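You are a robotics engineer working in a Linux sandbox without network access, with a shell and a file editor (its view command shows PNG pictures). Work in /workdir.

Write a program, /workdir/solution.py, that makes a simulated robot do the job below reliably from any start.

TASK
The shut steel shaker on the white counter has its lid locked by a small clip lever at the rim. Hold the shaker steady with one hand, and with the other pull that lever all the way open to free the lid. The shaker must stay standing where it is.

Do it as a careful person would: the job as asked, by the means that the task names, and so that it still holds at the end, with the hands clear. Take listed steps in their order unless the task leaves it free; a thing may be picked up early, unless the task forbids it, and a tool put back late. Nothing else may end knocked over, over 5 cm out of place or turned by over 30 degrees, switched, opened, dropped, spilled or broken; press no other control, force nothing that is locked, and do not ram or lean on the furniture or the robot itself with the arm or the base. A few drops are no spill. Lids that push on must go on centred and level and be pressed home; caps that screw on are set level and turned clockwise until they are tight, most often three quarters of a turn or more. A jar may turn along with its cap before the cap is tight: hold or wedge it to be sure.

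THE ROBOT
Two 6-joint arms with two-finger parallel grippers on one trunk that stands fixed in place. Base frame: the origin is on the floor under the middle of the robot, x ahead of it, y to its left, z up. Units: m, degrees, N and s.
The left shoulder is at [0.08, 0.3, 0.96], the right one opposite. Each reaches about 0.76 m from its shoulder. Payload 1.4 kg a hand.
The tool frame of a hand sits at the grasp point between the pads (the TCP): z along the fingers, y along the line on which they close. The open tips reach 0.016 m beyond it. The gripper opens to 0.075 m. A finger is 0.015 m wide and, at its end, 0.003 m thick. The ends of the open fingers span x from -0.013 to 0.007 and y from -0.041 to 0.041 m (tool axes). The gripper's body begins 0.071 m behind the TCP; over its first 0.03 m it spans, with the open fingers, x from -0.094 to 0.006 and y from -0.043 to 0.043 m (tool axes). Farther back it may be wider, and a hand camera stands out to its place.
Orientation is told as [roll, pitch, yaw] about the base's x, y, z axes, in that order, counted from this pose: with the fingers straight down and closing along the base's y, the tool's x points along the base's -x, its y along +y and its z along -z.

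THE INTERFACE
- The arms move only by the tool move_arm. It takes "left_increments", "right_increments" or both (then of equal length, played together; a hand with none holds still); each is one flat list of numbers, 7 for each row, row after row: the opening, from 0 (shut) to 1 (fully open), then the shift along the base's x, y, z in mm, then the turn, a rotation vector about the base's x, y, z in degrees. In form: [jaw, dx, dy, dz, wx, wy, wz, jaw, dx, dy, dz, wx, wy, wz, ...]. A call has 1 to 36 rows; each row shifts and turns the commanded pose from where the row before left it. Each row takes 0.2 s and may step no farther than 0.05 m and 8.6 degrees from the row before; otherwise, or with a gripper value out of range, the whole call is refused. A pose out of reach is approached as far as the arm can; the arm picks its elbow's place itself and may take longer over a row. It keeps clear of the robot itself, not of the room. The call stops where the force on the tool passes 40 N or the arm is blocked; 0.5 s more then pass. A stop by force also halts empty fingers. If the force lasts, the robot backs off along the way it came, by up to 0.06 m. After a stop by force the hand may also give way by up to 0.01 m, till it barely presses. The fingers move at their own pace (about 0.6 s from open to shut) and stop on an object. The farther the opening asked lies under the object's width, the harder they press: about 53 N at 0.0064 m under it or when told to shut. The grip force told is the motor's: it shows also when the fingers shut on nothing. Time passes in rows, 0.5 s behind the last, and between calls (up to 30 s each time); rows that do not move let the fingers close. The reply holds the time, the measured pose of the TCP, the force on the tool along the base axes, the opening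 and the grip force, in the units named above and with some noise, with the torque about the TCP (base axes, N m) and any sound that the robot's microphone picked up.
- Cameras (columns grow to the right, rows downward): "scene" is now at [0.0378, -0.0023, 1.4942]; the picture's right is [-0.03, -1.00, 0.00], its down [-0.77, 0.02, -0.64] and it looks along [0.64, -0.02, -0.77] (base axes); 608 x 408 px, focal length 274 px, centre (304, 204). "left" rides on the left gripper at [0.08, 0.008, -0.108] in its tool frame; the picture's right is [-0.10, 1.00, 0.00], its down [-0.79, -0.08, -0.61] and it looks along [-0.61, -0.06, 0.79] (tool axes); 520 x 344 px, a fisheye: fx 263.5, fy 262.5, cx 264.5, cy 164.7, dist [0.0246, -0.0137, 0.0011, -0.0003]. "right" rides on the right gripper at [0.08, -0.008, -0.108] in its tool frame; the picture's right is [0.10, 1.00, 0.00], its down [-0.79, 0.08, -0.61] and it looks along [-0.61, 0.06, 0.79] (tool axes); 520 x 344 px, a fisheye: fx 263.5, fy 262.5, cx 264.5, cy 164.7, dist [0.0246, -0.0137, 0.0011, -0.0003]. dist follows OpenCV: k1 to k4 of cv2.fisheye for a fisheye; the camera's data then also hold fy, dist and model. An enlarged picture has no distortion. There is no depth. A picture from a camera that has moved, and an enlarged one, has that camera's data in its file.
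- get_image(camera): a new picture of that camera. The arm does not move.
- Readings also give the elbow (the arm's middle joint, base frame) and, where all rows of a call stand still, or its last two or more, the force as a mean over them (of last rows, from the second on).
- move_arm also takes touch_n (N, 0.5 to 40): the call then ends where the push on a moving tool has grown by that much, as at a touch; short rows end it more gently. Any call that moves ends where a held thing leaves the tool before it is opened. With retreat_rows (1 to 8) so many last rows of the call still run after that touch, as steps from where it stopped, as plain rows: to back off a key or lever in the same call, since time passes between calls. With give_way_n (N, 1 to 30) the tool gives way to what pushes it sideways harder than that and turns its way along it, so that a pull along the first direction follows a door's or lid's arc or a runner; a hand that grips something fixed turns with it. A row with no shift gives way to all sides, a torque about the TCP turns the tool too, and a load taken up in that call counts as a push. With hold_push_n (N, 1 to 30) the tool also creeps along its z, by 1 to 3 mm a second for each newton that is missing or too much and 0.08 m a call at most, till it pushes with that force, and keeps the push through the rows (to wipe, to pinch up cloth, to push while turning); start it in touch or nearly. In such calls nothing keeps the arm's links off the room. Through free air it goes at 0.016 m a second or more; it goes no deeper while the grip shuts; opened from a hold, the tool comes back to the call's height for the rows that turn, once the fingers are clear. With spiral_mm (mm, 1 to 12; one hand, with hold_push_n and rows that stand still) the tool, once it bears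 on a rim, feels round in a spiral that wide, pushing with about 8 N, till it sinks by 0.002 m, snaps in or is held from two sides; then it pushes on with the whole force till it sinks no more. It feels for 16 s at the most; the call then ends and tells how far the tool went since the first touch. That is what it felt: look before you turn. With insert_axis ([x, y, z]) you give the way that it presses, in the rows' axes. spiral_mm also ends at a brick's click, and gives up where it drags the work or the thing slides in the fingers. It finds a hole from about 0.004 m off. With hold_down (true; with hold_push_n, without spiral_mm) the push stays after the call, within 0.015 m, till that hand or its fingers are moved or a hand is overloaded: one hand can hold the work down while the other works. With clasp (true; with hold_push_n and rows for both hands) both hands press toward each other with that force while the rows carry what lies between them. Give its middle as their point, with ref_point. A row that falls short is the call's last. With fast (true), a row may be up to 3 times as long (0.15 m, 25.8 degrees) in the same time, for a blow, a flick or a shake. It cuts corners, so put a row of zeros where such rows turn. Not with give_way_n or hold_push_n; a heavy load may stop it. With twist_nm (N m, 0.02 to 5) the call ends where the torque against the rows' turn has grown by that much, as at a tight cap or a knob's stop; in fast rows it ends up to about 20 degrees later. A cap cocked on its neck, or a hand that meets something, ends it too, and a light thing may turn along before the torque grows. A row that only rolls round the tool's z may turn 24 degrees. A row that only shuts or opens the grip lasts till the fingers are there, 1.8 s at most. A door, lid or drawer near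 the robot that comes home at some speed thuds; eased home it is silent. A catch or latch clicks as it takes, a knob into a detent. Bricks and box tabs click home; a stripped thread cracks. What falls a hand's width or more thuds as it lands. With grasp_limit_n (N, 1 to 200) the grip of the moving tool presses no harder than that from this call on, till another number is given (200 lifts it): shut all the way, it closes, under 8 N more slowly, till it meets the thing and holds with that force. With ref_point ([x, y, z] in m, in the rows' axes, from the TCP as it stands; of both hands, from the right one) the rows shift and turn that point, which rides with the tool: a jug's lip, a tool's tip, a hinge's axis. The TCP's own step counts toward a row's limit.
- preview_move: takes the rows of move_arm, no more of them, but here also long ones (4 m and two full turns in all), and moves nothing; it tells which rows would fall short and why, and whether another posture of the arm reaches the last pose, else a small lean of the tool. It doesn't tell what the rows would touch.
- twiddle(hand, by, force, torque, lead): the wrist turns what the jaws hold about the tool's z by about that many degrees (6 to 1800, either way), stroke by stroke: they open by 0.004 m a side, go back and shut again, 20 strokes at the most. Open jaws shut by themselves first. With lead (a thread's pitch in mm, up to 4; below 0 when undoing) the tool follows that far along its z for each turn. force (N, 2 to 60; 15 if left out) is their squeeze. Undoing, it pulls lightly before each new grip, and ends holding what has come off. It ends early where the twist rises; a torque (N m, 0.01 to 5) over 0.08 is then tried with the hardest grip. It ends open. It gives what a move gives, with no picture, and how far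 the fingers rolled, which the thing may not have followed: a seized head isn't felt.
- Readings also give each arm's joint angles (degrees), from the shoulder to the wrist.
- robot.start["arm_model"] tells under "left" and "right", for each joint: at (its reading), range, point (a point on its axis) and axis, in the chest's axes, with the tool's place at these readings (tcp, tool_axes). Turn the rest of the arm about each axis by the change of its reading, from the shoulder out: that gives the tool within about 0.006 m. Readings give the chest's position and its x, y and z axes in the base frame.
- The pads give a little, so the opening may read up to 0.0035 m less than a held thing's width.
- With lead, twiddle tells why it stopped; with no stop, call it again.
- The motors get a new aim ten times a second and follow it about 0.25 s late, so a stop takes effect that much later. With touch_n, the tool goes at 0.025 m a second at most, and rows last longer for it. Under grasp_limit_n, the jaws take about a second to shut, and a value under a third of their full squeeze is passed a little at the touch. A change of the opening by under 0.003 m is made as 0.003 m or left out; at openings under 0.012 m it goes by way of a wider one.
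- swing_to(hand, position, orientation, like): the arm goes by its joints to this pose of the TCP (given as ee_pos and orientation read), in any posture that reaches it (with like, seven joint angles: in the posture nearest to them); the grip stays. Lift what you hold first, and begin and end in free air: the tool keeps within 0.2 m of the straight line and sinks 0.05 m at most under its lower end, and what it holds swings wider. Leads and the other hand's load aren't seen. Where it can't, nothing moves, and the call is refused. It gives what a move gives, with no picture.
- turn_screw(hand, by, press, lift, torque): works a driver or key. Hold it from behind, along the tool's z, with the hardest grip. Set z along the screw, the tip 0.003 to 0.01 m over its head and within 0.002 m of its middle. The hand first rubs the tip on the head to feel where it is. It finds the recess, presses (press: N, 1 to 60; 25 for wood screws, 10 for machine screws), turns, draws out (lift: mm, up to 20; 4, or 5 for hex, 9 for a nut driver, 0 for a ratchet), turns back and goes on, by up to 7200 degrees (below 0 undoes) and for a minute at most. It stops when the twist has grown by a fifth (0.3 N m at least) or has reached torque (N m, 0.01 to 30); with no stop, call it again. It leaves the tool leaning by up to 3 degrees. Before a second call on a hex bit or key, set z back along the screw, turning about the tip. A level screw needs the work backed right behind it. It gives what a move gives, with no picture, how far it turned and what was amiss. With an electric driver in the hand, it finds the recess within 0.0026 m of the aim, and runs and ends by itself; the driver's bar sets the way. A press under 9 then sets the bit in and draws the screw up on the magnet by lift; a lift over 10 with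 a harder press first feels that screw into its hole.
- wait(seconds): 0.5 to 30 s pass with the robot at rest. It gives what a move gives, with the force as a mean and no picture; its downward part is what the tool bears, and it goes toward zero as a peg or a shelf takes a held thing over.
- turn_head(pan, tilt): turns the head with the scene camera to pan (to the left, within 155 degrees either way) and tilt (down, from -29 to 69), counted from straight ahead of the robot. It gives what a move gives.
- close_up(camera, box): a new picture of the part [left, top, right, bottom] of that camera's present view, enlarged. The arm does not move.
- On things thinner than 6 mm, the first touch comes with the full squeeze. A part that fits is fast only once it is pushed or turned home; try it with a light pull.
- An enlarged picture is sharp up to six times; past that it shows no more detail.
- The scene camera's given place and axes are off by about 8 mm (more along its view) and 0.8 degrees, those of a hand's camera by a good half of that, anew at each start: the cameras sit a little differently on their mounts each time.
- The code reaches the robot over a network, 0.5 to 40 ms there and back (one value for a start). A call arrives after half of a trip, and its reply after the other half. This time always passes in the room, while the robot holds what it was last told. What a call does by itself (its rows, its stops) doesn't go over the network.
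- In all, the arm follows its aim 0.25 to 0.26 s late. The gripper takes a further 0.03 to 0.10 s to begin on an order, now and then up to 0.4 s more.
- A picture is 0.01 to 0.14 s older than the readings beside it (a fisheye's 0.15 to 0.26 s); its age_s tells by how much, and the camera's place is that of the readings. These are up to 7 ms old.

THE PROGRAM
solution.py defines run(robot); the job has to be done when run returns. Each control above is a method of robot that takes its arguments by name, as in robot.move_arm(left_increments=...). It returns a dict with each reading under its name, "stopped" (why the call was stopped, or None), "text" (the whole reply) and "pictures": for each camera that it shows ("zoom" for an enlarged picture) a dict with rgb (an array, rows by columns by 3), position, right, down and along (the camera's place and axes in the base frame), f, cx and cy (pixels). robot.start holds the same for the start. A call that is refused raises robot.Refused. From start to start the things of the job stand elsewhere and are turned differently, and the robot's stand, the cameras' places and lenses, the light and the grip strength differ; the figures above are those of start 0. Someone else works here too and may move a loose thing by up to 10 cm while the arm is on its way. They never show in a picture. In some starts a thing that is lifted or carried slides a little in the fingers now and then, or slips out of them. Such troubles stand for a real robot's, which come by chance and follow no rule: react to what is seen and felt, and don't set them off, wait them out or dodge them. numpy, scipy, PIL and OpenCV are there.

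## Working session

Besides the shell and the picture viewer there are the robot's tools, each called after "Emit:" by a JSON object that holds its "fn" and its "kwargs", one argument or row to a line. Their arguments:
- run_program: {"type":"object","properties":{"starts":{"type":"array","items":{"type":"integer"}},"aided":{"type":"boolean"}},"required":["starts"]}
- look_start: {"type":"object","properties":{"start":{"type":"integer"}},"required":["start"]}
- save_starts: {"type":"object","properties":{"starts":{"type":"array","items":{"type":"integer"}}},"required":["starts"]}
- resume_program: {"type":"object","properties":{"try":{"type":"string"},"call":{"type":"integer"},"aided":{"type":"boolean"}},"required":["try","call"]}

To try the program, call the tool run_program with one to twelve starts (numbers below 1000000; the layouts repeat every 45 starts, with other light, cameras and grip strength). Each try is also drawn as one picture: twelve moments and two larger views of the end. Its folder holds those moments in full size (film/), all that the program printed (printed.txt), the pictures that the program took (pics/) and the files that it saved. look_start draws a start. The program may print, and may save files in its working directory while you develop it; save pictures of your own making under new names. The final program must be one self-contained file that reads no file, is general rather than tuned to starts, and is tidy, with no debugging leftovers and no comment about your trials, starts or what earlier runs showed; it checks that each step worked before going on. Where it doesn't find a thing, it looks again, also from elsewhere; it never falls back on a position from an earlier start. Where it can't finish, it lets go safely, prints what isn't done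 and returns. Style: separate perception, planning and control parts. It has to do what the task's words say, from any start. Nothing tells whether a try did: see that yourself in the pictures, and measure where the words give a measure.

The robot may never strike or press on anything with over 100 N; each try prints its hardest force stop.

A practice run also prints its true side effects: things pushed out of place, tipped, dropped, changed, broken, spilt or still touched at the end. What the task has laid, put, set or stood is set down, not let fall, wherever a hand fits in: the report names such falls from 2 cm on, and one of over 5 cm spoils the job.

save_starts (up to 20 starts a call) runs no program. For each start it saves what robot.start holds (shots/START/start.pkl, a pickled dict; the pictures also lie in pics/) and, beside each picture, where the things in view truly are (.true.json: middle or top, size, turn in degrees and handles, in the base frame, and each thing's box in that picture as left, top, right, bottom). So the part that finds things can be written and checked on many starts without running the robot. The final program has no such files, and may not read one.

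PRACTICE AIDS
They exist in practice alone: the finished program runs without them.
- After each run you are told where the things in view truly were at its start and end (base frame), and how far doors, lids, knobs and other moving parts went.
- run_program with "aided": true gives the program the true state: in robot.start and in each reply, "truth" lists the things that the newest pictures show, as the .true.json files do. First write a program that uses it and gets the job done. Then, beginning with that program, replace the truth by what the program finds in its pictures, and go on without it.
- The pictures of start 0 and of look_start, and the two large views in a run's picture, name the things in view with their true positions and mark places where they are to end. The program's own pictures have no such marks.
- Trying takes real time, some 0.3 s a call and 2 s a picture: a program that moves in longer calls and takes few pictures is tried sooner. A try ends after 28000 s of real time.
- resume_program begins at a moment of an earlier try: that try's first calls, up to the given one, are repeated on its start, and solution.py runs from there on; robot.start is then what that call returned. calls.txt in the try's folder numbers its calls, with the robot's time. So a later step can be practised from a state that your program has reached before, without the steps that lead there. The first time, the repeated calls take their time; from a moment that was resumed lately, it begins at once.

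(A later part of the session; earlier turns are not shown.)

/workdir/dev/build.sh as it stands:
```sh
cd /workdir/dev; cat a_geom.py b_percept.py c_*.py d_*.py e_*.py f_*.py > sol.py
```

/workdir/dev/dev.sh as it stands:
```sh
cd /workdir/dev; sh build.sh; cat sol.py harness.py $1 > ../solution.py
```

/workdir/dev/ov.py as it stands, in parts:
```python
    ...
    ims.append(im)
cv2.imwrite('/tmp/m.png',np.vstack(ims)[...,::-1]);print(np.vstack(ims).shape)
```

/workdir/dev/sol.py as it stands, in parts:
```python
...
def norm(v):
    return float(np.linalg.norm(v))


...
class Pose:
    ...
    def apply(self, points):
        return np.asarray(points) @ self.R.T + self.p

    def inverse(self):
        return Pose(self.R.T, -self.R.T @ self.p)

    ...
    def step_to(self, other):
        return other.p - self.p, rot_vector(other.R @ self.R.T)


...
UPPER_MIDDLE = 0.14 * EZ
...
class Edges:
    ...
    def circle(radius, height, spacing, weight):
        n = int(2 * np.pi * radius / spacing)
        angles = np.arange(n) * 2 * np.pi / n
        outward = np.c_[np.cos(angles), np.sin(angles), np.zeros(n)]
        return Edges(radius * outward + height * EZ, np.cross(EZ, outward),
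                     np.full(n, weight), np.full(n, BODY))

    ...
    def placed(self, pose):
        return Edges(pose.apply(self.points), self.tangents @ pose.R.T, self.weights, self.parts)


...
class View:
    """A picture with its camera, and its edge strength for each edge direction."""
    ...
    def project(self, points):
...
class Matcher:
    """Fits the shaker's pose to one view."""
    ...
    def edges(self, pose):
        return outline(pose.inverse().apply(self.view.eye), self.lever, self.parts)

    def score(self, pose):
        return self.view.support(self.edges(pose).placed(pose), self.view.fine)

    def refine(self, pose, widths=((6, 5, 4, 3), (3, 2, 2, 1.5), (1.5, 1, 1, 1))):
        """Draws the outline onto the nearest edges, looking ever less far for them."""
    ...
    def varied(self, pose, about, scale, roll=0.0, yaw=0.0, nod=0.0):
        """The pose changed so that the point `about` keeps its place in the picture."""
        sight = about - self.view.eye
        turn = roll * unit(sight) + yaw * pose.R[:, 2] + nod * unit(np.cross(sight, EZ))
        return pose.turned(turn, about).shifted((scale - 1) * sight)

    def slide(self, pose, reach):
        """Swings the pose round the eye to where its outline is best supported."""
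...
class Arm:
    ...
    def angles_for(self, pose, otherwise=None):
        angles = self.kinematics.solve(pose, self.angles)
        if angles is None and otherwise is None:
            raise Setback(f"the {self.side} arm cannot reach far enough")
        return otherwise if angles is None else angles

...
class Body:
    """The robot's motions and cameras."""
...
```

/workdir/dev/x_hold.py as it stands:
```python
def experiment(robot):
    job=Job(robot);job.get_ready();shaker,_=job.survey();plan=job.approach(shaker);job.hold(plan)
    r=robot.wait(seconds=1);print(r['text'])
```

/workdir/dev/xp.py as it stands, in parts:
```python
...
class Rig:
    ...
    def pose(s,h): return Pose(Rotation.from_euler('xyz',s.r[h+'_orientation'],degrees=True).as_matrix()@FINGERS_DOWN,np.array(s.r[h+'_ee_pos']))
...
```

Emit:
{"fn": "run_program", "kwargs": {
  "starts": [0,37,3,18],
  "aided": true
}}

```text
start 0: the program ran to its end; ended at 31 s after 20 calls; force stops 0; side effects: shaker hand is still touched; shaker hand lid is still touched; picture: runs/018_start0/film.png
truly, at the start (base frame, m): front steel shaker middle [0.564, -0.084, 0.982], turned -172.0 degrees; front steel shaker clip middle [0.522, -0.039, 1.05], turned to 0.0 degrees (shut 0.0, open 50.0); front steel shaker lid middle [0.563, -0.078, 1.058], turned to -0.0 degrees (shut 0.0, open 105.0)
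truly, at the end (base frame, m): front steel shaker middle [0.565, -0.082, 0.982], turned -171.0 degrees; front steel shaker clip middle [0.523, -0.037, 1.05], turned to 0.0 degrees (shut 0.0, open 50.0); front steel shaker lid middle [0.564, -0.076, 1.058], turned to -0.0 degrees (shut 0.0, open 105.0)
truly, parts that move: front steel shaker clip turns from 0 (shut) to 50 (open) degrees: 0 at the start, 0 to 0 on the way, 0 at the end; front steel shaker lid turns from 0 (shut) to 105 (open) degrees: -0 at the start, -0 to -0 on the way, -0 at the end
calib left True [-3.1  1.   6.2]
calib right True [-2.2  2.5  3.2]
  6 survey [556.1 -88.6 900. ] 136 (np.float64(1.0),)  T:d=[0 0 0] yaw+0 tilt0 lev=0.0
plan: puller left hold at 85 from 85 dip 25
  8 look lW 0.14 moved [-42.8 -24.1   9.2] [-5.   5.4  4.3]  | tip [202.9   3.6 188.2] dip 16 yaw -5.3 roll -5.5 o 0.035 | T:d=[0 0 0] yaw+0 tilt0 lev=0.0
  9 look rW 0.26 moved [  2.2 -18.4  -4.9] [ 0.9 -1.9 -0.1]  | wallgap 119.3 lidgap 57.1 r_u 139 dip 25 F [ 2.4 -0.5  3.9] | T:d=[0 0 0] yaw+0 tilt0 lev=0.0
plan: puller left hold at 85 from 85 dip 25
 12 look r  0.25 moved [-4.1  2.1  0.3] [ 0.1 -0.   0.3]  | wallgap 41.2 lidgap 37.9 r_u 61 dip 25 F [-4.9  1.  -1.2] | T:d=[0 0 0] yaw+0 tilt0 lev=0.0
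 14 look r  0.26 moved [ 1.9 -0.5  1.4] [-0.2  0.1  0.2]  | wallgap 18.6 lidgap 15.2 r_u 37 dip 26 F [-2.8 -0.8 -0.2] | T:d=[0 0 0] yaw+0 tilt0 lev=0.0
 16 look r  0.27 moved [-0.5  0.2  0.2] [ 0.  0. -0.]  | wallgap 1.8 lidgap 4.4 r_u 21 dip 25 F [-4.3 -1.  -0.3] | T:d=[0 0 0] yaw+0 tilt0 lev=0.0
 18 jaws r (0.067,) -> 0.068 F [-0.3 -1.9  7.8] T:d=[1 2 0] yaw+1 tilt0 lev=0.0
 19 look r  0.26 moved [-0.7 -2.2 -3.3] [0.5 0.2 0.2]  | wallgap 1.9 lidgap -1.7 r_u 24 dip 25 F [-0.3 -1.9  7.8] | T:d=[1 2 0] yaw+1 tilt0 lev=0.0
clock: 30.6
left_ee_pos: [0.4282, 0.0349, 1.0797]
left_orientation: [-2.0, -79.3, -41.3]
left_contact_force: [1.9, 0.0, 0.2]
left_mean force: [2.06, -0.89, 0.48]
left_moment: [0.03, 0.06, 0.02]
left_opening: 0.035
left_grasp_force: 0.1
left_joint angles: [31.8, -8.4, 0.0, 124.4, -15.1, 78.7, -1.8]
left_elbow: [0.0439, 0.3101, 1.221]
right_ee_pos: [0.5321, -0.111, 1.0407]
right_orientation: [63.6, 1.7, -48.7]
right_contact_force: [-1.2, -1.9, 8.2]
right_mean force: [-0.73, -1.69, 8.44]
right_moment: [-0.01, 0.06, -0.06]
right_opening: 0.068
right_grasp_force: 5.0
right_joint angles: [8.2, 14.7, 0.0, 103.7, 2.4, 60.0, 75.2]
right_elbow: [0.1461, -0.2879, 1.215]
chest position: [-0.0003, -0.0, 0.9598]
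chest axes: [[1.0, 0.0, 0.0002], [0.0, 1.0, 0.0], [-0.0002, 0.0, 1.0]]
head pan, tilt: [-1.6, 50.0]
END clock 30.6 max tilt 0  T:d=[1 2 0] yaw+1 tilt0 lev=0.0

start 37: the program crashed; ended at 30 s after 17 calls; force stops 0; side effects: none; picture: runs/018_start37/film.png
truly, at the start (base frame, m): front steel shaker middle [0.713, -0.116, 0.982], turned -119.0 degrees; front steel shaker clip middle [0.652, -0.122, 1.05], turned to 0.0 degrees (shut 0.0, open 50.0)
truly, at the end (base frame, m): front steel shaker middle [0.716, -0.119, 0.982], turned -119.0 degrees; front steel shaker clip middle [0.655, -0.125, 1.05], turned to 0.0 degrees (shut 0.0, open 50.0); front steel shaker lid middle [0.71, -0.116, 1.058], turned to -0.0 degrees (shut 0.0, open 105.0)
truly, parts that move: front steel shaker clip turns from 0 (shut) to 50 (open) degrees: 0 at the start, 0 to 0 on the way, 0 at the end; front steel shaker lid turns from 0 (shut) to 105 (open) degrees: -0 at the start, -0 to -0 on the way, -0 at the end
 -2.6]
  6 survey [ 714.3 -115.   900. ] 188 (np.float64(0.5),)  T:d=[0 0 0] yaw+0 tilt0 lev=0.0
plan: puller right hold at -55 from -55 dip 12
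  8 look lW 0.34 moved [-1.4 -2.2 -3.6] [ 2.9 -4.5  1.2]  | wallgap 107.4 lidgap 42.8 r_u 144 dip 11 F [ 1.1 -0.5  1.7] | T:d=[0 0 0] yaw+0 tilt0 lev=0.0
  9 look rW 0.28 moved [-1.8 -6.  -5.5] [-1.2 -0.6  0.8]  | tip [168.3   5.3 190.2] dip 9 yaw -1.0 roll -1.1 o 0.035 | T:d=[0 0 0] yaw+0 tilt0 lev=0.0
plan: puller right hold at -55 from -55 dip 12
 11 look l  0.32 moved [-1.8 -2.   1.8] [-0.2 -0.1  0.1]  | wallgap 46.8 lidgap 16.8 r_u 82 dip 12 F [-6.   1.9 -0.2] | T:d=[0 0 0] yaw+0 tilt0 lev=0.0
 13 look l  0.32 moved [ 0.2 -0.2  1.2] [-0.1 -0.1  0. ]  | wallgap 19.3 lidgap 13.3 r_u 54 dip 12 F [-8.9  3.7 -0.4] | T:d=[0 0 0] yaw+0 tilt0 lev=0.0
 15 look l  0.32 moved [ 0.2 -0.2  0.4] [-0.1 -0.1  0. ]  | wallgap 2.5 lidgap 6.6 r_u 38 dip 12 F [-8.2  4.1 -1. ] | T:d=[0 0 0] yaw+0 tilt0 lev=0.0
   !! ['stopped in row 4 (left hand): the arm was blocked (hand on something outside); the commanded pose is now the measured one']
END clock 30.3 max tilt 0  T:d=[ 3 -3  0] yaw+0 tilt0 lev=0.0
Traceback (most recent call last):
  File "solution.py", line 1153, in run
    try: (experiment if 'experiment' in globals() else _run)(_Proxy(robot))
         ~~~~~~~~~~~~~~~~~~~~~~~~~~~~~~~~~~~~~~~~~~~~~~~~~~~^^^^^^^^^^^^^^^
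  File "solution.py", line 1157, in experiment
    job=Job(robot);job.get_ready();shaker,_=job.survey();plan=job.approach(shaker);job.hold(plan)
                                                                                   ~~~~~~~~^^^^^^
  File "solution.py", line 974, in hold
    self.body.set_jaws(arm, HOLD_OPENING)
    ~~~~~~~~~~~~~~~~~~^^^^^^^^^^^^^^^^^^^
  File "solution.py", line 1124, in new
    n=_ST['n'];r=old(self,*a,**k);after(self,r,_ST['n']-n,*a,**k);return r
                 ~~~^^^^^^^^^^^^^
  File "solution.py", line 850, in set_jaws
    self.play({arm: [arm.command]}, rest=3, grasp_limit_n=squeeze)
    ~~~~~~~~~^^^^^^^^^^^^^^^^^^^^^^^^^^^^^^^^^^^^^^^^^^^^^^^^^^^^^
  File "solution.py", line 829, in play
    raise Setback(reply["stopped"])
<run_path>.Setback: stopped in row 4 (left hand): the arm was blocked (hand on something outside); the commanded pose is now the measured one

start 3: the program ran to its end; ended at 31 s after 19 calls; force stops 0; side effects: shaker hand is still touched; shaker hand lid is still touched; picture: runs/018_start3/film.png
truly, at the start (base frame, m): front steel shaker middle [0.537, -0.25, 0.982], turned -152.0 degrees; front steel shaker clip middle [0.482, -0.222, 1.05], turned to 0.0 degrees (shut 0.0, open 50.0); front steel shaker lid middle [0.534, -0.245, 1.058], turned to -0.0 degrees (shut 0.0, open 105.0)
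truly, at the end (base frame, m): front steel shaker middle [0.537, -0.248, 0.982], turned -151.0 degrees; front steel shaker clip middle [0.482, -0.221, 1.05], turned to 0.0 degrees (shut 0.0, open 50.0); front steel shaker lid middle [0.534, -0.243, 1.058], turned to -0.0 degrees (shut 0.0, open 105.0)
truly, parts that move: front steel shaker clip turns from 0 (shut) to 50 (open) degrees: 0 at the start, 0 to 0 on the way, 0 at the end; front steel shaker lid turns from 0 (shut) to 105 (open) degrees: -0 at the start, -0 to -0 on the way, -0 at the end
calib left True [ 6.1  1.3 -4.4]
calib right True [ 9.2 -2.5 -0.3]
  6 survey [ 521.4 -255.7  900. ] 155 (np.float64(-0.5),)  T:d=[0 0 0] yaw+0 tilt0 lev=0.0
plan: puller left hold at 85 from 85 dip 25
  8 look lW 0.30 moved [-13.9 -10.3   3.4] [ 3.4  0.2 -0.3]  | tip [178.1  12.8 181.7] dip 10 yaw 0.5 roll 3.0 o 0.0351 | T:d=[0 0 0] yaw+0 tilt0 lev=0.0
  9 look rW 0.29 moved [-10.5 -15.4  -1.3] [ 0.5 -0.7 -1.5]  | wallgap 61.8 lidgap 32.0 r_u 81 dip 25 F [-2.5  2.7 -0.7] | T:d=[0 0 0] yaw+0 tilt0 lev=0.0
plan: puller left hold at 85 from 85 dip 25
 11 look r  0.28 moved [ 1.8 -2.4  0.8] [-0.1  0.1  0.6]  | wallgap 46.9 lidgap 35.1 r_u 66 dip 25 F [-3.1  2.5 -2.5] | T:d=[0 0 0] yaw+0 tilt0 lev=0.0
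 13 look r  0.30 moved [0.1 0.  1.4] [-0.   0.1  0.3]  | wallgap 17.2 lidgap 14.4 r_u 36 dip 25 F [ 4.2 -5.   1.7] | T:d=[0 0 0] yaw+0 tilt0 lev=0.0
 15 look r  0.29 moved [-0.   0.   0.2] [-0.1  0.  -0.2]  | wallgap 2.7 lidgap 4.8 r_u 21 dip 26 F [ 2.1 -3.2  0.8] | T:d=[0 0 0] yaw+0 tilt0 lev=0.0
 17 jaws r (0.067,) -> 0.0676 F [ 1.3 -1.3  6.7] T:d=[0 2 0] yaw+1 tilt0 lev=0.0
 18 look r  0.29 moved [-0.6 -1.1 -2.7] [0.4 0.1 1.4]  | wallgap 2.4 lidgap -1.6 r_u 24 dip 26 F [ 1.3 -1.3  6.7] | T:d=[0 2 0] yaw+1 tilt0 lev=0.0
clock: 31.0
left_ee_pos: [0.3592, -0.1797, 1.0863]
left_orientation: [-2.1, -80.3, -23.0]
left_contact_force: [-0.2, 1.5, 1.3]
left_mean force: [-0.13, 0.94, 0.86]
left_moment: [0.05, 0.0, -0.06]
left_opening: 0.0351
left_grasp_force: 0.1
left_joint angles: [69.1, 22.1, 0.0, 88.4, -7.2, 133.2, 9.6]
left_elbow: [0.103, 0.1881, 1.205]
right_ee_pos: [0.5117, -0.2874, 1.0453]
right_orientation: [63.8, 0.2, -31.1]
right_contact_force: [-0.1, -1.5, 6.1]
right_mean force: [0.28, -1.25, 6.53]
right_moment: [0.03, 0.03, -0.03]
right_opening: 0.0676
right_grasp_force: 3.7
right_joint angles: [-18.5, 30.3, 0.0, 73.9, 52.1, 28.8, 26.9]
right_elbow: [0.205, -0.3489, 1.188]
chest position: [-0.0, -0.0, 0.96]
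chest axes: [[1.0, 0.0, 0.0001], [0.0, 1.0, 0.0], [-0.0001, 0.0, 1.0]]
head pan, tilt: [-7.9, 50.6]
END clock 31.0 max tilt 0  T:d=[0 2 0] yaw+1 tilt0 lev=0.0

start 18: the program crashed; ended at 30 s after 18 calls; force stops 0; side effects: none; picture: runs/018_start18/film.png
truly, at the start (base frame, m): front steel shaker middle [0.558, -0.133, 0.982], turned -57.0 degrees; front steel shaker clip middle [0.535, -0.19, 1.05], turned to 0.0 degrees (shut 0.0, open 50.0); front steel shaker lid middle [0.553, -0.136, 1.058], turned to -0.0 degrees (shut 0.0, open 105.0)
truly, at the end (base frame, m): front steel shaker middle [0.562, -0.134, 0.982], turned -57.0 degrees; front steel shaker clip middle [0.538, -0.191, 1.05], turned to 0.0 degrees (shut 0.0, open 50.0); front steel shaker lid middle [0.557, -0.137, 1.058], turned to -0.0 degrees (shut 0.0, open 105.0)
truly, parts that move: front steel shaker clip turns from 0 (shut) to 50 (open) degrees: 0 at the start, 0 to 0 on the way, 0 at the end; front steel shaker lid turns from 0 (shut) to 105 (open) degrees: -0 at the start, -0 to -0 on the way, -0 at the end
ight True [1.4 0.6 3. ]
  6 survey [ 541.3 -151.7  900. ] 251 (np.float64(-0.5),)  T:d=[0 0 0] yaw+0 tilt0 lev=0.0
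plan: puller right hold at -85 from -85 dip 25
  8 look lW 0.35 moved [-33.1  15.2 -14.6] [-2.2  2.1  1. ]  | wallgap 120.9 lidgap 73.2 r_u 143 dip 23 F [-0.6  4.2  1.7] | T:d=[0 0 0] yaw+0 tilt0 lev=0.0
  9 look rW 0.27 moved [-23.5   8.1  -1.5] [ 7.1 -1.6  1. ]  | tip [147.7  -7.2 179.9] dip 17 yaw 1.2 roll 7.1 o 0.035 | T:d=[0 0 0] yaw+0 tilt0 lev=0.0
plan: puller right hold at -85 from -85 dip 25
 12 look l  0.33 moved [1.6 0.5 0.6] [-0.2 -0.  -0.4]  | wallgap 45.8 lidgap 33.6 r_u 65 dip 25 F [-2.   2.1 -2. ] | T:d=[0 0 0] yaw+0 tilt0 lev=0.0
 14 look l  0.30 moved [1.4 0.2 0.9] [-0.1 -0.1 -0.2]  | wallgap 16.0 lidgap 16.4 r_u 35 dip 25 F [-3.6  2.9 -1.4] | T:d=[0 0 0] yaw+0 tilt0 lev=0.0
 17 look l  0.31 moved [0.5 0.7 1. ] [ 0.2  0.1 -0. ]  | wallgap 1.4 lidgap 5.7 r_u 20 dip 25 F [-5.4  3.6 -0.9] | T:d=[0 0 0] yaw+0 tilt0 lev=0.0
   !! ['stopped in row 12 (left hand): the arm was blocked (hand on something outside); the commanded pose is now the measured one']
END clock 29.7 max tilt 0  T:d=[ 4 -1  0] yaw+0 tilt0 lev=0.0
Traceback (most recent call last):
  File "solution.py", line 1153, in run
    try: (experiment if 'experiment' in globals() else _run)(_Proxy(robot))
         ~~~~~~~~~~~~~~~~~~~~~~~~~~~~~~~~~~~~~~~~~~~~~~~~~~~^^^^^^^^^^^^^^^
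  File "solution.py", line 1157, in experiment
    job=Job(robot);job.get_ready();shaker,_=job.survey();plan=job.approach(shaker);job.hold(plan)
                                                                                   ~~~~~~~~^^^^^^
  File "solution.py", line 973, in hold
    self.body.drive({arm: [arm.kinematics.loaded(goal, -PRESS * EZ)]}, STEADY, rest=2)
    ~~~~~~~~~~~~~~~^^^^^^^^^^^^^^^^^^^^^^^^^^^^^^^^^^^^^^^^^^^^^^^^^^^^^^^^^^^^^^^^^^^
  File "solution.py", line 833, in drive
    self.play({arm: arm.poses_along(route, pace) for arm, route in routes.items()}, rest)
    ~~~~~~~~~^^^^^^^^^^^^^^^^^^^^^^^^^^^^^^^^^^^^^^^^^^^^^^^^^^^^^^^^^^^^^^^^^^^^^^^^^^^^
  File "solution.py", line 829, in play
    raise Setback(reply["stopped"])
<run_path>.Setback: stopped in row 12 (left hand): the arm was blocked (hand on something outside); the commanded pose is now the measured one
```

```bash
cd /workdir/runs; for s in 0 37 3 18; do echo == $s; tail -5 018_start$s/calls.txt | cut -c1-1500; done; ls 018_start37
```

```text
== 0
16 22.6 s close_up
17 26.3 s move_arm
18 27.8 s move_arm
19 27.8 s close_up
20 30.6 s wait
== 37
13 20.9 s close_up
14 23.7 s move_arm
15 23.7 s close_up
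16 28.3 s move_arm
17 30.3 s move_arm
== 3
15 23.6 s close_up
16 26.8 s move_arm
17 28.3 s move_arm
18 28.3 s close_up
19 31.0 s wait
== 18
14 21.4 s close_up
15 24.0 s move_arm
16 25.0 s move_arm
17 25.0 s close_up
18 29.7 s move_arm
calls.txt
film
film.png
looks.pkl
pics
printed.txt
solution.py
```

```bash
cd /workdir/dev; cat >> harness.py <<'EOF'
_play=Body.play
def _newplay(self,paths,rest=0,**o):
    tgt={a:(p[-1],a.angles_for(p[-1],a.angles)) for a,p in paths.items()}
    def rep(tag):
        for a,(p,q) in tgt.items():
            sh,tu=a.pose.step_to(p)
            if tag or norm(sh)>0.03: print(f"      {tag} {a.side[0]} rows {len(paths[a])}+{rest} off {sh*1e3} |{norm(sh)*1e3:.0f}| turn {norm(tu):.1f} dq {q-a.angles} q {a.angles} F {a.force}")
    try: _play(self,paths,rest,**o)
    except Setback:
        rep('STOP');raise
    rep('')
Body.play=_newplay
EOF
sh dev.sh x_hold.py
```

```text
(no output)
```

Emit:
{"fn": "run_program", "kwargs": {
  "starts": [37,18,3],
  "aided": true
}}

```text
start 37: the program ran to its end; ended at 34 s after 20 calls; force stops 0; side effects: shaker hand lid is still touched; picture: runs/019_start37/film.png
truly, at the start (base frame, m): front steel shaker middle [0.713, -0.116, 0.982], turned -119.0 degrees; front steel shaker clip middle [0.652, -0.122, 1.05], turned to 0.0 degrees (shut 0.0, open 50.0)
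truly, at the end (base frame, m): front steel shaker middle [0.715, -0.118, 0.982], turned -119.0 degrees; front steel shaker clip middle [0.654, -0.124, 1.05], turned to 0.0 degrees (shut 0.0, open 50.0); front steel shaker lid middle [0.71, -0.115, 1.058], turned to -0.0 degrees (shut 0.0, open 105.0)
truly, parts that move: front steel shaker clip turns from 0 (shut) to 50 (open) degrees: 0 at the start, 0 to 0 on the way, 0 at the end; front steel shaker lid turns from 0 (shut) to 105 (open) degrees: -0 at the start, -0 to -0 on the way, -0 at the end
calib left True [-3.3 -0.  -1.1]
calib right True [ 5.   2.6 -2. ]
  6 survey [ 714.3 -115.   900. ] 188 (np.float64(0.5),)  T:d=[0 0 0] yaw+0 tilt0 lev=0.0
plan: puller right hold at -55 from -55 dip 12
  8 look lW 0.34 moved [-1.5 -2.6 -3.4] [ 3.  -4.4  1. ]  | wallgap 107.8 lidgap 41.8 r_u 144 dip 12 F [ 1.5 -0.4  1.5] | T:d=[0 0 0] yaw+0 tilt0 lev=0.0
  9 look rW 0.28 moved [-2.5 -5.8 -5.4] [-1.2 -0.7  0.8]  | tip [168.7   4.8 189.6] dip 9 yaw -0.9 roll -0.9 o 0.035 | T:d=[0 0 0] yaw+0 tilt0 lev=0.0
plan: puller right hold at -55 from -55 dip 12
 12 look l  0.32 moved [-1.8 -1.6  2.6] [-0.2 -0.1  0.2]  | wallgap 47.8 lidgap 16.1 r_u 83 dip 12 F [2.4 0.  0.6] | T:d=[0 0 0] yaw+0 tilt0 lev=0.0
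 14 look l  0.32 moved [ 0.3 -0.5  0.2] [-0.1 -0.2  0. ]  | wallgap 17.9 lidgap 13.4 r_u 53 dip 12 F [-7.8  3.4 -0.6] | T:d=[0 0 0] yaw+0 tilt0 lev=0.0
 16 look l  0.31 moved [-0.  -0.1  0.2] [-0.  0.  0.]  | wallgap 2.4 lidgap 6.6 r_u 38 dip 12 F [-7.6  4.  -0.1] | T:d=[0 0 0] yaw+0 tilt0 lev=0.0
       l rows 12+2 off [ -7.1   4.4 -87.1] |87| turn 12.6 dq [ 0.1  4.1  1.3  7.6  1.2 -1.3] q [22.2 63.5 39.3  1.6 66.  89.8] F [-6.8  3.   6.3]
       l rows 1+3 off [ -7.4   4.9 -89.7] |90| turn 12.9 dq [ 0.1  3.9  2.1  7.3  1.4 -1.3] q [22.2 63.8 38.5  1.8 65.8 89.9] F [-6.7  3.4  5.9]
 18 jaws l (0.067,) -> 0.0675 F [-6.7  3.4  5.9] T:d=[ 2 -2  0] yaw+0 tilt0 lev=0.0
 19 look l  0.29 moved [-2.8  2.1 -4.1] [-0.5 -0.2  0.3]  | wallgap 1.8 lidgap -0.6 r_u 39 dip 12 F [-6.7  3.4  5.9] | T:d=[ 2 -2  0] yaw+0 tilt0 lev=0.0
clock: 33.6
left_ee_pos: [0.6766, -0.069, 1.0326]
left_orientation: [-77.1, 5.6, 44.2]
left_contact_force: [-7.1, 3.6, 5.7]
left_mean force: [-6.66, 3.53, 6.21]
left_moment: [-0.13, -0.14, 0.04]
left_opening: 0.0677
left_grasp_force: 3.2
left_joint angles: [22.2, 63.8, 0.0, 38.4, 1.9, 65.8, 89.8]
left_elbow: [0.2979, 0.2032, 1.0769]
right_ee_pos: [0.5357, -0.1431, 1.0866]
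right_orientation: [1.3, -79.9, 7.1]
right_contact_force: [-0.5, 0.0, 1.5]
right_mean force: [0.05, -0.59, 1.27]
right_moment: [-0.03, 0.08, 0.02]
right_opening: 0.035
right_grasp_force: 0.0
right_joint angles: [22.6, 1.8, 0.0, 113.7, -15.1, 104.0, 2.8]
right_elbow: [0.0859, -0.2891, 1.2239]
chest position: [-0.0003, -0.0, 0.96]
chest axes: [[1.0, 0.0, 0.0002], [0.0, 1.0, -0.0001], [-0.0002, 0.0001, 1.0]]
head pan, tilt: [9.4, 46.4]
END clock 33.6 max tilt 0  T:d=[ 2 -2  0] yaw+0 tilt0 lev=0.0

start 18: the program crashed; ended at 28 s after 17 calls; force stops 0; side effects: none; picture: runs/019_start18/film.png
truly, at the start (base frame, m): front steel shaker middle [0.558, -0.133, 0.982], turned -57.0 degrees; front steel shaker clip middle [0.535, -0.19, 1.05], turned to 0.0 degrees (shut 0.0, open 50.0); front steel shaker lid middle [0.553, -0.136, 1.058], turned to -0.0 degrees (shut 0.0, open 105.0)
truly, at the end (base frame, m): front steel shaker middle [0.561, -0.134, 0.982], turned -58.0 degrees; front steel shaker clip middle [0.537, -0.19, 1.05], turned to 0.0 degrees (shut 0.0, open 50.0); front steel shaker lid middle [0.556, -0.137, 1.058], turned to -0.0 degrees (shut 0.0, open 105.0)
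truly, parts that move: front steel shaker clip turns from 0 (shut) to 50 (open) degrees: 0 at the start, 0 to 0 on the way, 0 at the end; front steel shaker lid turns from 0 (shut) to 105 (open) degrees: -0 at the start, -0 to -0 on the way, -0 at the end
0.3 2.9] | T:d=[0 0 0] yaw+0 tilt0 lev=0.0
  9 look rW 0.26 moved [-23.6   8.3  -1.5] [ 7.1 -1.5  1. ]  | tip [147.2  -6.7 181.6] dip 17 yaw 1.2 roll 6.8 o 0.035 | T:d=[0 0 0] yaw+0 tilt0 lev=0.0
plan: puller right hold at -85 from -85 dip 25
 12 look l  0.32 moved [ 0.6 -0.   0.1] [-0.3 -0.1 -0. ]  | wallgap 44.0 lidgap 36.5 r_u 64 dip 24 F [-0.3 -0.7 -0.1] | T:d=[0 0 0] yaw+0 tilt0 lev=0.0
 14 look l  0.32 moved [2.  0.5 1.1] [ 0.2  0.  -0.3]  | wallgap 17.9 lidgap 13.0 r_u 37 dip 25 F [-4.7  4.1 -1.6] | T:d=[0 0 0] yaw+0 tilt0 lev=0.0
 16 look l  0.30 moved [ 0.3 -0.6  0.7] [-0.2 -0.  -0.2]  | wallgap 1.4 lidgap 6.3 r_u 20 dip 25 F [-4.4  4.7 -2.4] | T:d=[0 0 0] yaw+0 tilt0 lev=0.0
   !! ['stopped in row 12 (left hand): the arm was blocked (hand on something outside); the commanded pose is now the measured one']
      STOP l rows 10+2 off [-17.1  21.7 -83.7] |88| turn 15.2 dq [-0.5  3.3  2.6  8.3 -0.9 -2. ] q [ 46.5  32.1  79.4   9.5 118.9 104.3] F [0.6 0.2 0.6]
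END clock 28.4 max tilt 0  T:d=[ 3 -1  0] yaw-1 tilt0 lev=0.0
Traceback (most recent call last):
  File "solution.py", line 1153, in run
    try: (experiment if 'experiment' in globals() else _run)(_Proxy(robot))
         ~~~~~~~~~~~~~~~~~~~~~~~~~~~~~~~~~~~~~~~~~~~~~~~~~~~^^^^^^^^^^^^^^^
  File "solution.py", line 1169, in experiment
    job=Job(robot);job.get_ready();shaker,_=job.survey();plan=job.approach(shaker);job.hold(plan)
                                                                                   ~~~~~~~~^^^^^^
  File "solution.py", line 973, in hold
    self.body.drive({arm: [arm.kinematics.loaded(goal, -PRESS * EZ)]}, STEADY, rest=2)
    ~~~~~~~~~~~~~~~^^^^^^^^^^^^^^^^^^^^^^^^^^^^^^^^^^^^^^^^^^^^^^^^^^^^^^^^^^^^^^^^^^^
  File "solution.py", line 833, in drive
    self.play({arm: arm.poses_along(route, pace) for arm, route in routes.items()}, rest)
    ~~~~~~~~~^^^^^^^^^^^^^^^^^^^^^^^^^^^^^^^^^^^^^^^^^^^^^^^^^^^^^^^^^^^^^^^^^^^^^^^^^^^^
  File "solution.py", line 1163, in _newplay
    try: _play(self,paths,rest,**o)
         ~~~~~^^^^^^^^^^^^^^^^^^^^^
  File "solution.py", line 829, in play
    raise Setback(reply["stopped"])
<run_path>.Setback: stopped in row 12 (left hand): the arm was blocked (hand on something outside); the commanded pose is now the measured one

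start 3: the program ran to its end; ended at 30 s after 19 calls; force stops 0; side effects: shaker hand is still touched; shaker hand lid is still touched; picture: runs/019_start3/film.png
truly, at the start (base frame, m): front steel shaker middle [0.537, -0.25, 0.982], turned -152.0 degrees; front steel shaker clip middle [0.482, -0.222, 1.05], turned to 0.0 degrees (shut 0.0, open 50.0); front steel shaker lid middle [0.534, -0.245, 1.058], turned to -0.0 degrees (shut 0.0, open 105.0)
truly, at the end (base frame, m): front steel shaker middle [0.537, -0.249, 0.982], turned -152.0 degrees; front steel shaker clip middle [0.483, -0.22, 1.05], turned to 0.0 degrees (shut 0.0, open 50.0); front steel shaker lid middle [0.534, -0.243, 1.058], turned to -0.0 degrees (shut 0.0, open 105.0)
truly, parts that move: front steel shaker clip turns from 0 (shut) to 50 (open) degrees: 0 at the start, 0 to 0 on the way, 0 at the end; front steel shaker lid turns from 0 (shut) to 105 (open) degrees: -0 at the start, -0 to -0 on the way, -0 at the end
calib left True [ 5.9  1.3 -4.6]
calib right True [ 9.5 -2.7 -0.8]
  6 survey [ 521.4 -255.7  900. ] 155 (np.float64(-0.5),)  T:d=[0 0 0] yaw+0 tilt0 lev=0.0
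plan: puller left hold at 85 from 85 dip 25
  8 look lW 0.30 moved [-13.6 -10.3   3.6] [ 3.4  0.1 -0.2]  | tip [178.   13.1 180.4] dip 10 yaw 0.4 roll 3.0 o 0.0351 | T:d=[0 0 0] yaw+0 tilt0 lev=0.0
  9 look rW 0.29 moved [-10.2 -15.   -1.4] [ 0.6 -0.7 -1.5]  | wallgap 61.4 lidgap 31.1 r_u 81 dip 25 F [-3.8  3.6 -1.6] | T:d=[0 0 0] yaw+0 tilt0 lev=0.0
plan: puller left hold at 85 from 85 dip 25
 11 look r  0.28 moved [ 1.9 -2.6  0.9] [-0.1  0.1  0.5]  | wallgap 47.3 lidgap 34.1 r_u 67 dip 25 F [-0.6 -0.2 -1.1] | T:d=[0 0 0] yaw+0 tilt0 lev=0.0
 13 look r  0.30 moved [0.1 0.2 1.4] [-0.1  0.1  0.1]  | wallgap 16.2 lidgap 14.1 r_u 35 dip 25 F [ 4.  -4.7  1.6] | T:d=[0 0 0] yaw+0 tilt0 lev=0.0
 15 look r  0.28 moved [-0.   0.2  0.3] [-0.1  0.1 -0.2]  | wallgap 2.2 lidgap 4.3 r_u 21 dip 25 F [ 4.1 -4.2  1.6] | T:d=[0 0 0] yaw+0 tilt0 lev=0.0
       r rows 1+3 off [ -0.1  -4.1 -30.1] |30| turn 5.6 dq [ 0.4  1.2  1.7 -0.   5.2 -0.9] q [-18.6  30.   74.6  51.8  28.4  26.9] F [-1.1 -1.   6.3]
 17 jaws r (0.067,) -> 0.0679 F [-1.1 -1.   6.3] T:d=[0 1 0] yaw+0 tilt0 lev=0.0
 18 look r  0.28 moved [-1.4 -1.5 -3.1] [ 0.5  0.  -0. ]  | wallgap 2.4 lidgap -1.5 r_u 24 dip 25 F [-1.1 -1.   6.3] | T:d=[0 1 0] yaw+0 tilt0 lev=0.0
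clock: 30.2
left_ee_pos: [0.3589, -0.1799, 1.0856]
left_orientation: [-1.8, -80.2, -23.4]
left_contact_force: [-0.2, 0.1, 1.7]
left_mean force: [-0.28, 0.91, 0.87]
left_moment: [0.04, 0.0, -0.08]
left_opening: 0.0351
left_grasp_force: 0.0
left_joint angles: [69.1, 22.2, 0.0, 88.4, -7.1, 133.2, 9.6]
left_elbow: [0.103, 0.1879, 1.204]
right_ee_pos: [0.5105, -0.2872, 1.0449]
right_orientation: [64.2, 0.4, -31.0]
right_contact_force: [0.4, -1.1, 6.2]
right_mean force: [-0.22, -1.6, 6.08]
right_moment: [-0.01, -0.04, 0.04]
right_opening: 0.0679
right_grasp_force: 3.9
right_joint angles: [-18.6, 30.1, 0.0, 74.5, 51.8, 28.4, 26.9]
right_elbow: [0.2041, -0.349, 1.1881]
chest position: [-0.0, -0.0, 0.96]
chest axes: [[1.0, 0.0, 0.0001], [0.0, 1.0, 0.0], [-0.0001, 0.0, 1.0]]
head pan, tilt: [-7.9, 50.6]
END clock 30.2 max tilt 0  T:d=[0 1 0] yaw+0 tilt0 lev=0.0
```

```bash
cd /workdir/runs; for s in 37 18 3; do echo == $s; grep -E "rows|STOP|!!" 019_start$s/printed.txt; done
```

```text
== 37
       l rows 12+2 off [ -7.1   4.4 -87.1] |87| turn 12.6 dq [ 0.1  4.1  1.3  7.6  1.2 -1.3] q [22.2 63.5 39.3  1.6 66.  89.8] F [-6.8  3.   6.3]
       l rows 1+3 off [ -7.4   4.9 -89.7] |90| turn 12.9 dq [ 0.1  3.9  2.1  7.3  1.4 -1.3] q [22.2 63.8 38.5  1.8 65.8 89.9] F [-6.7  3.4  5.9]
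== 18
   !! ['stopped in row 12 (left hand): the arm was blocked (hand on something outside); the commanded pose is now the measured one']
      STOP l rows 10+2 off [-17.1  21.7 -83.7] |88| turn 15.2 dq [-0.5  3.3  2.6  8.3 -0.9 -2. ] q [ 46.5  32.1  79.4   9.5 118.9 104.3] F [0.6 0.2 0.6]
== 3
       r rows 1+3 off [ -0.1  -4.1 -30.1] |30| turn 5.6 dq [ 0.4  1.2  1.7 -0.   5.2 -0.9] q [-18.6  30.   74.6  51.8  28.4  26.9] F [-1.1 -1.   6.3]
```

```bash
cd /workdir/dev; cat > t_look.py <<'EOF'
import sys,pickle,time
from sol import *
np.set_printoptions(precision=1,suppress=True,linewidth=200)
def draw(v,pose,lever=0,col=(0,255,0),im=None):
    im=v.picture['rgb'].copy() if im is None else im
    e=Matcher(v,lever).edges(pose).placed(pose)
    for x,y in v.project(e.points): cv2.circle(im,(int(round(x)),int(round(y))),1,col,-1)
    return im
def load(run):
    L=pickle.load(open(f'../runs/{run}/looks.pkl','rb'))
    for l in L:
        l['view']=View(l['pic'],l['eye']-np.asarray(l['pic']['position']));l['G']=Pose(*l['guess']);l['F']=Pose(*l['fit'])
    return L
if __name__=='__main__':
    L=load(sys.argv[1]);ims=[]
    for n in sys.argv[2:]:
        l=[x for x in L if x['n']==int(n)][0];v=l['view']
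        im=draw(v,l['F'],l['got'],im=draw(v,l['G'],l['lever'],(255,0,0)));ims.append(cv2.resize(im,(520,520)))
    while len(ims)%min(3,len(ims)): ims.append(ims[0]*0)
    k=min(3,len(ims))
    cv2.imwrite('/tmp/m.png',np.vstack([np.hstack(ims[i:i+k]) for i in range(0,len(ims),k)])[...,::-1])
EOF
python3 t_look.py 018_start0 8 9
```

```text
(no output)
```

View /tmp/m.png

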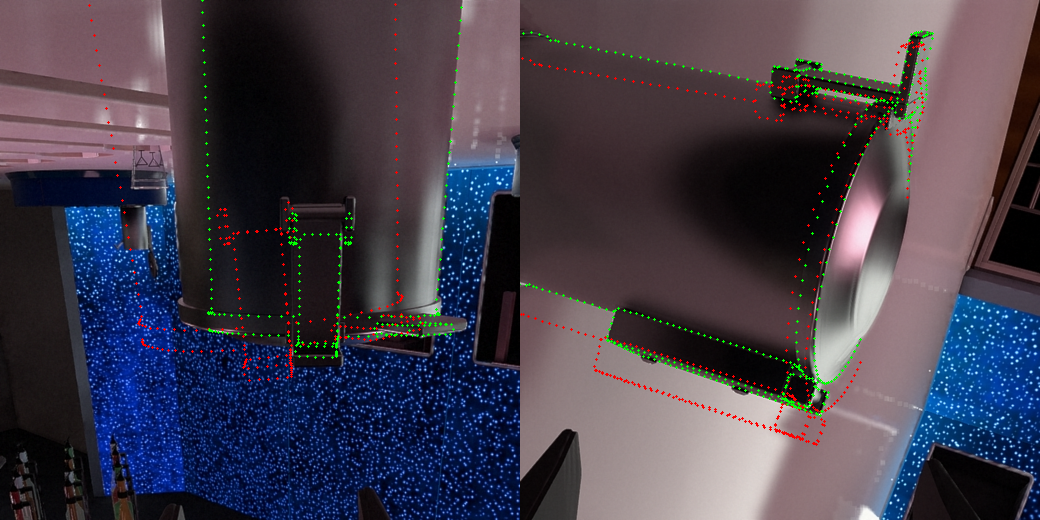

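```bash
cd /workdir/dev; cat > t_dbg.py <<'EOF'
from t_look import *
L=load('018_start0');l=L[0];v=l['view'];g=l['G'];m=Matcher(v)
print(v.size,v.focal)
L2=load('017_start0')
middle=g.apply(UPPER_MIDDLE)
t=time.time()
seeds=sorted(((*m.slide(m.varied(g,middle,s,r),130),s,r) for s in np.linspace(.88,1.12,7) for r in (-6,-3,0,3,6)),key=lambda x:-x[0])
print('slide',time.time()-t);t=time.time()
for sc,p,s,r in seeds:
    q=m.refine(p)
    print(f'{sc:.3f} s {s:.2f} r {r} ->',v.project(p.apply(UPPER_MIDDLE))-v.project(middle),f'{m.score(q):.3f}',g.inverse().apply(q.apply(UPPER_MIDDLE))*1e3-UPPER_MIDDLE*1e3,g.R.T@g.step_to(q)[1])
print('refine',time.time()-t)
EOF
python3 t_dbg.py
```

```text
[520 520] [684.3 684.3]
slide 1.0009570121765137
0.048 s 0.92 r 6 -> [ 55.9 -22. ] 0.124 [ 15.1 -20.   -3.3] [-4.5  1.4  2.7]
0.047 s 1.12 r 6 -> [57.9 -0. ] 0.137 [-39.5 -23.3   8.7] [-5.1  5.4  3.8]
0.045 s 1.00 r 6 -> [ 44. -32.] 0.128 [ -8.3 -17.3 -10.4] [-4.9 -4.6 -0.9]
0.044 s 1.04 r 6 -> [44. 44.] 0.111 [ -3.3 -15.4  16.8] [-4.6  1.8 -0.8]
0.043 s 1.08 r 6 -> [ 43.8 121.4] 0.066 [-11.5 -13.8  50.6] [-6.5 10.   1.4]
0.041 s 1.00 r 3 -> [ 54. -12.] 0.253 [ -5.3 -17.1  -1.5] [-4.3 -0.1 -0.5]
0.037 s 1.04 r 3 -> [54. -8.] 0.253 [ -5.3 -17.1  -1.5] [-4.3 -0.1 -0.5]
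0.037 s 0.96 r 6 -> [ 55.9 -16. ] 0.127 [ 14.4 -19.9  -3.3] [-4.4  1.2  2.7]
0.035 s 0.92 r 3 -> [ 55.9 -22. ] 0.122 [ 15.7 -20.   -3.2] [-4.5  1.6  2.7]
0.035 s 1.08 r 3 -> [57.9 -4. ] 0.138 [-17.2 -19.1   5.5] [-5.5  6.4  1.1]
0.034 s 1.12 r 3 -> [57.9 -2. ] 0.132 [-23.1 -20.3   5.7] [-5.1  5.4  1.9]
0.031 s 0.96 r 3 -> [ 53.9 -16. ] 0.127 [ 13.9 -19.8  -3.2] [-4.5  1.2  2.5]
0.030 s 1.00 r 0 -> [-55.7 113.5] 0.073 [22.3 23.7 37.9] [-1.  10.4 -5.1]
0.029 s 0.88 r 6 -> [ 24. -26.] 0.079 [ 25.1 -11.2  -6.8] [-4.5  0.   4.4]
0.028 s 1.04 r 0 -> [-49.8  95.7] 0.070 [ 8.2 23.1 35.6] [-1.   9.7 -4.5]
0.028 s 0.96 r 0 -> [ 52. -18.] 0.253 [ -5.3 -17.1  -1.5] [-4.3 -0.1 -0.5]
0.024 s 1.08 r 0 -> [57.9  4. ] 0.131 [-12.4 -18.9  -3.3] [-3.3 -4.3  0.9]
0.022 s 0.92 r 0 -> [ 52. -22.] 0.131 [ 15.2 -20.2  -3.4] [-4.1  1.3  3.1]
0.021 s 1.12 r 0 -> [-73.7  91.6] 0.088 [-37.8  42.4  38.9] [ -2.7   7.  -10.7]
0.021 s 0.88 r 3 -> [ 4. -4.] 0.065 [28.2 -2.9  2. ] [-3.6  4.8  0.9]
0.020 s 0.92 r -3 -> [-113.2  101.3] 0.046 [38.2 41.9 22.4] [ 1.7  1.  -8.6]
0.019 s 1.00 r -3 -> [ 46. -22.] 0.112 [  1.3 -16.8  -5.7] [-2.6 -2.6 -0.5]
0.018 s 0.88 r 0 -> [-109.6  -35.9] 0.037 [ 32.3  34.2 -18.9] [ 0.  -6.3 -6.7]
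0.018 s 1.12 r -6 -> [57.9 61.9] 0.025 [-27.4 -22.7  32. ] [5.9 9.  4. ]
0.017 s 0.88 r -3 -> [ 67.9 -10. ] 0.041 [ 36.6 -23.4  -1.6] [2.  1.9 4.1]
0.016 s 1.12 r -3 -> [ 8. 24.] 0.027 [-30.1  -1.7  16.1] [1.4 7.  0.5]
0.016 s 0.96 r -3 -> [-63.9  20. ] 0.029 [13.  22.6  5.4] [ 2.4  1.9 -3.3]
0.016 s 1.08 r -3 -> [-46.  28.] 0.027 [-9.8 21.1 10.4] [ 1.5  4.1 -5.1]
0.016 s 1.04 r -6 -> [-101.7   12. ] 0.039 [-14.6  41.3  -0.7] [ 2.5 -3.3 -6.4]
0.016 s 1.04 r -3 -> [-49.8 123.4] 0.024 [13.6 22.6 42. ] [ 2.7  8.9 -3.3]
0.015 s 1.00 r -6 -> [-111.5  -43.8] 0.038 [ -7.9  40.7 -14.4] [ 2.5 -0.2 -6.1]
0.015 s 0.88 r -6 -> [-75.9  20. ] 0.024 [38.3 23.7  4.9] [ 4.2  4.4 -4.8]
0.015 s 1.08 r -6 -> [55.9 75.8] 0.031 [ -8.9 -20.1  36.3] [ 5.6 12.2  2.4]
0.015 s 0.96 r -6 -> [-121.2 -101.3] 0.047 [  2.7  38.6 -42.5] [  1.  -13.2  -5.5]
0.015 s 0.92 r -6 -> [ 36. -10.] 0.032 [ 23.  -12.8  -5.3] [ 3.5 -1.9 -2.1]
refine 1.289682388305664
```

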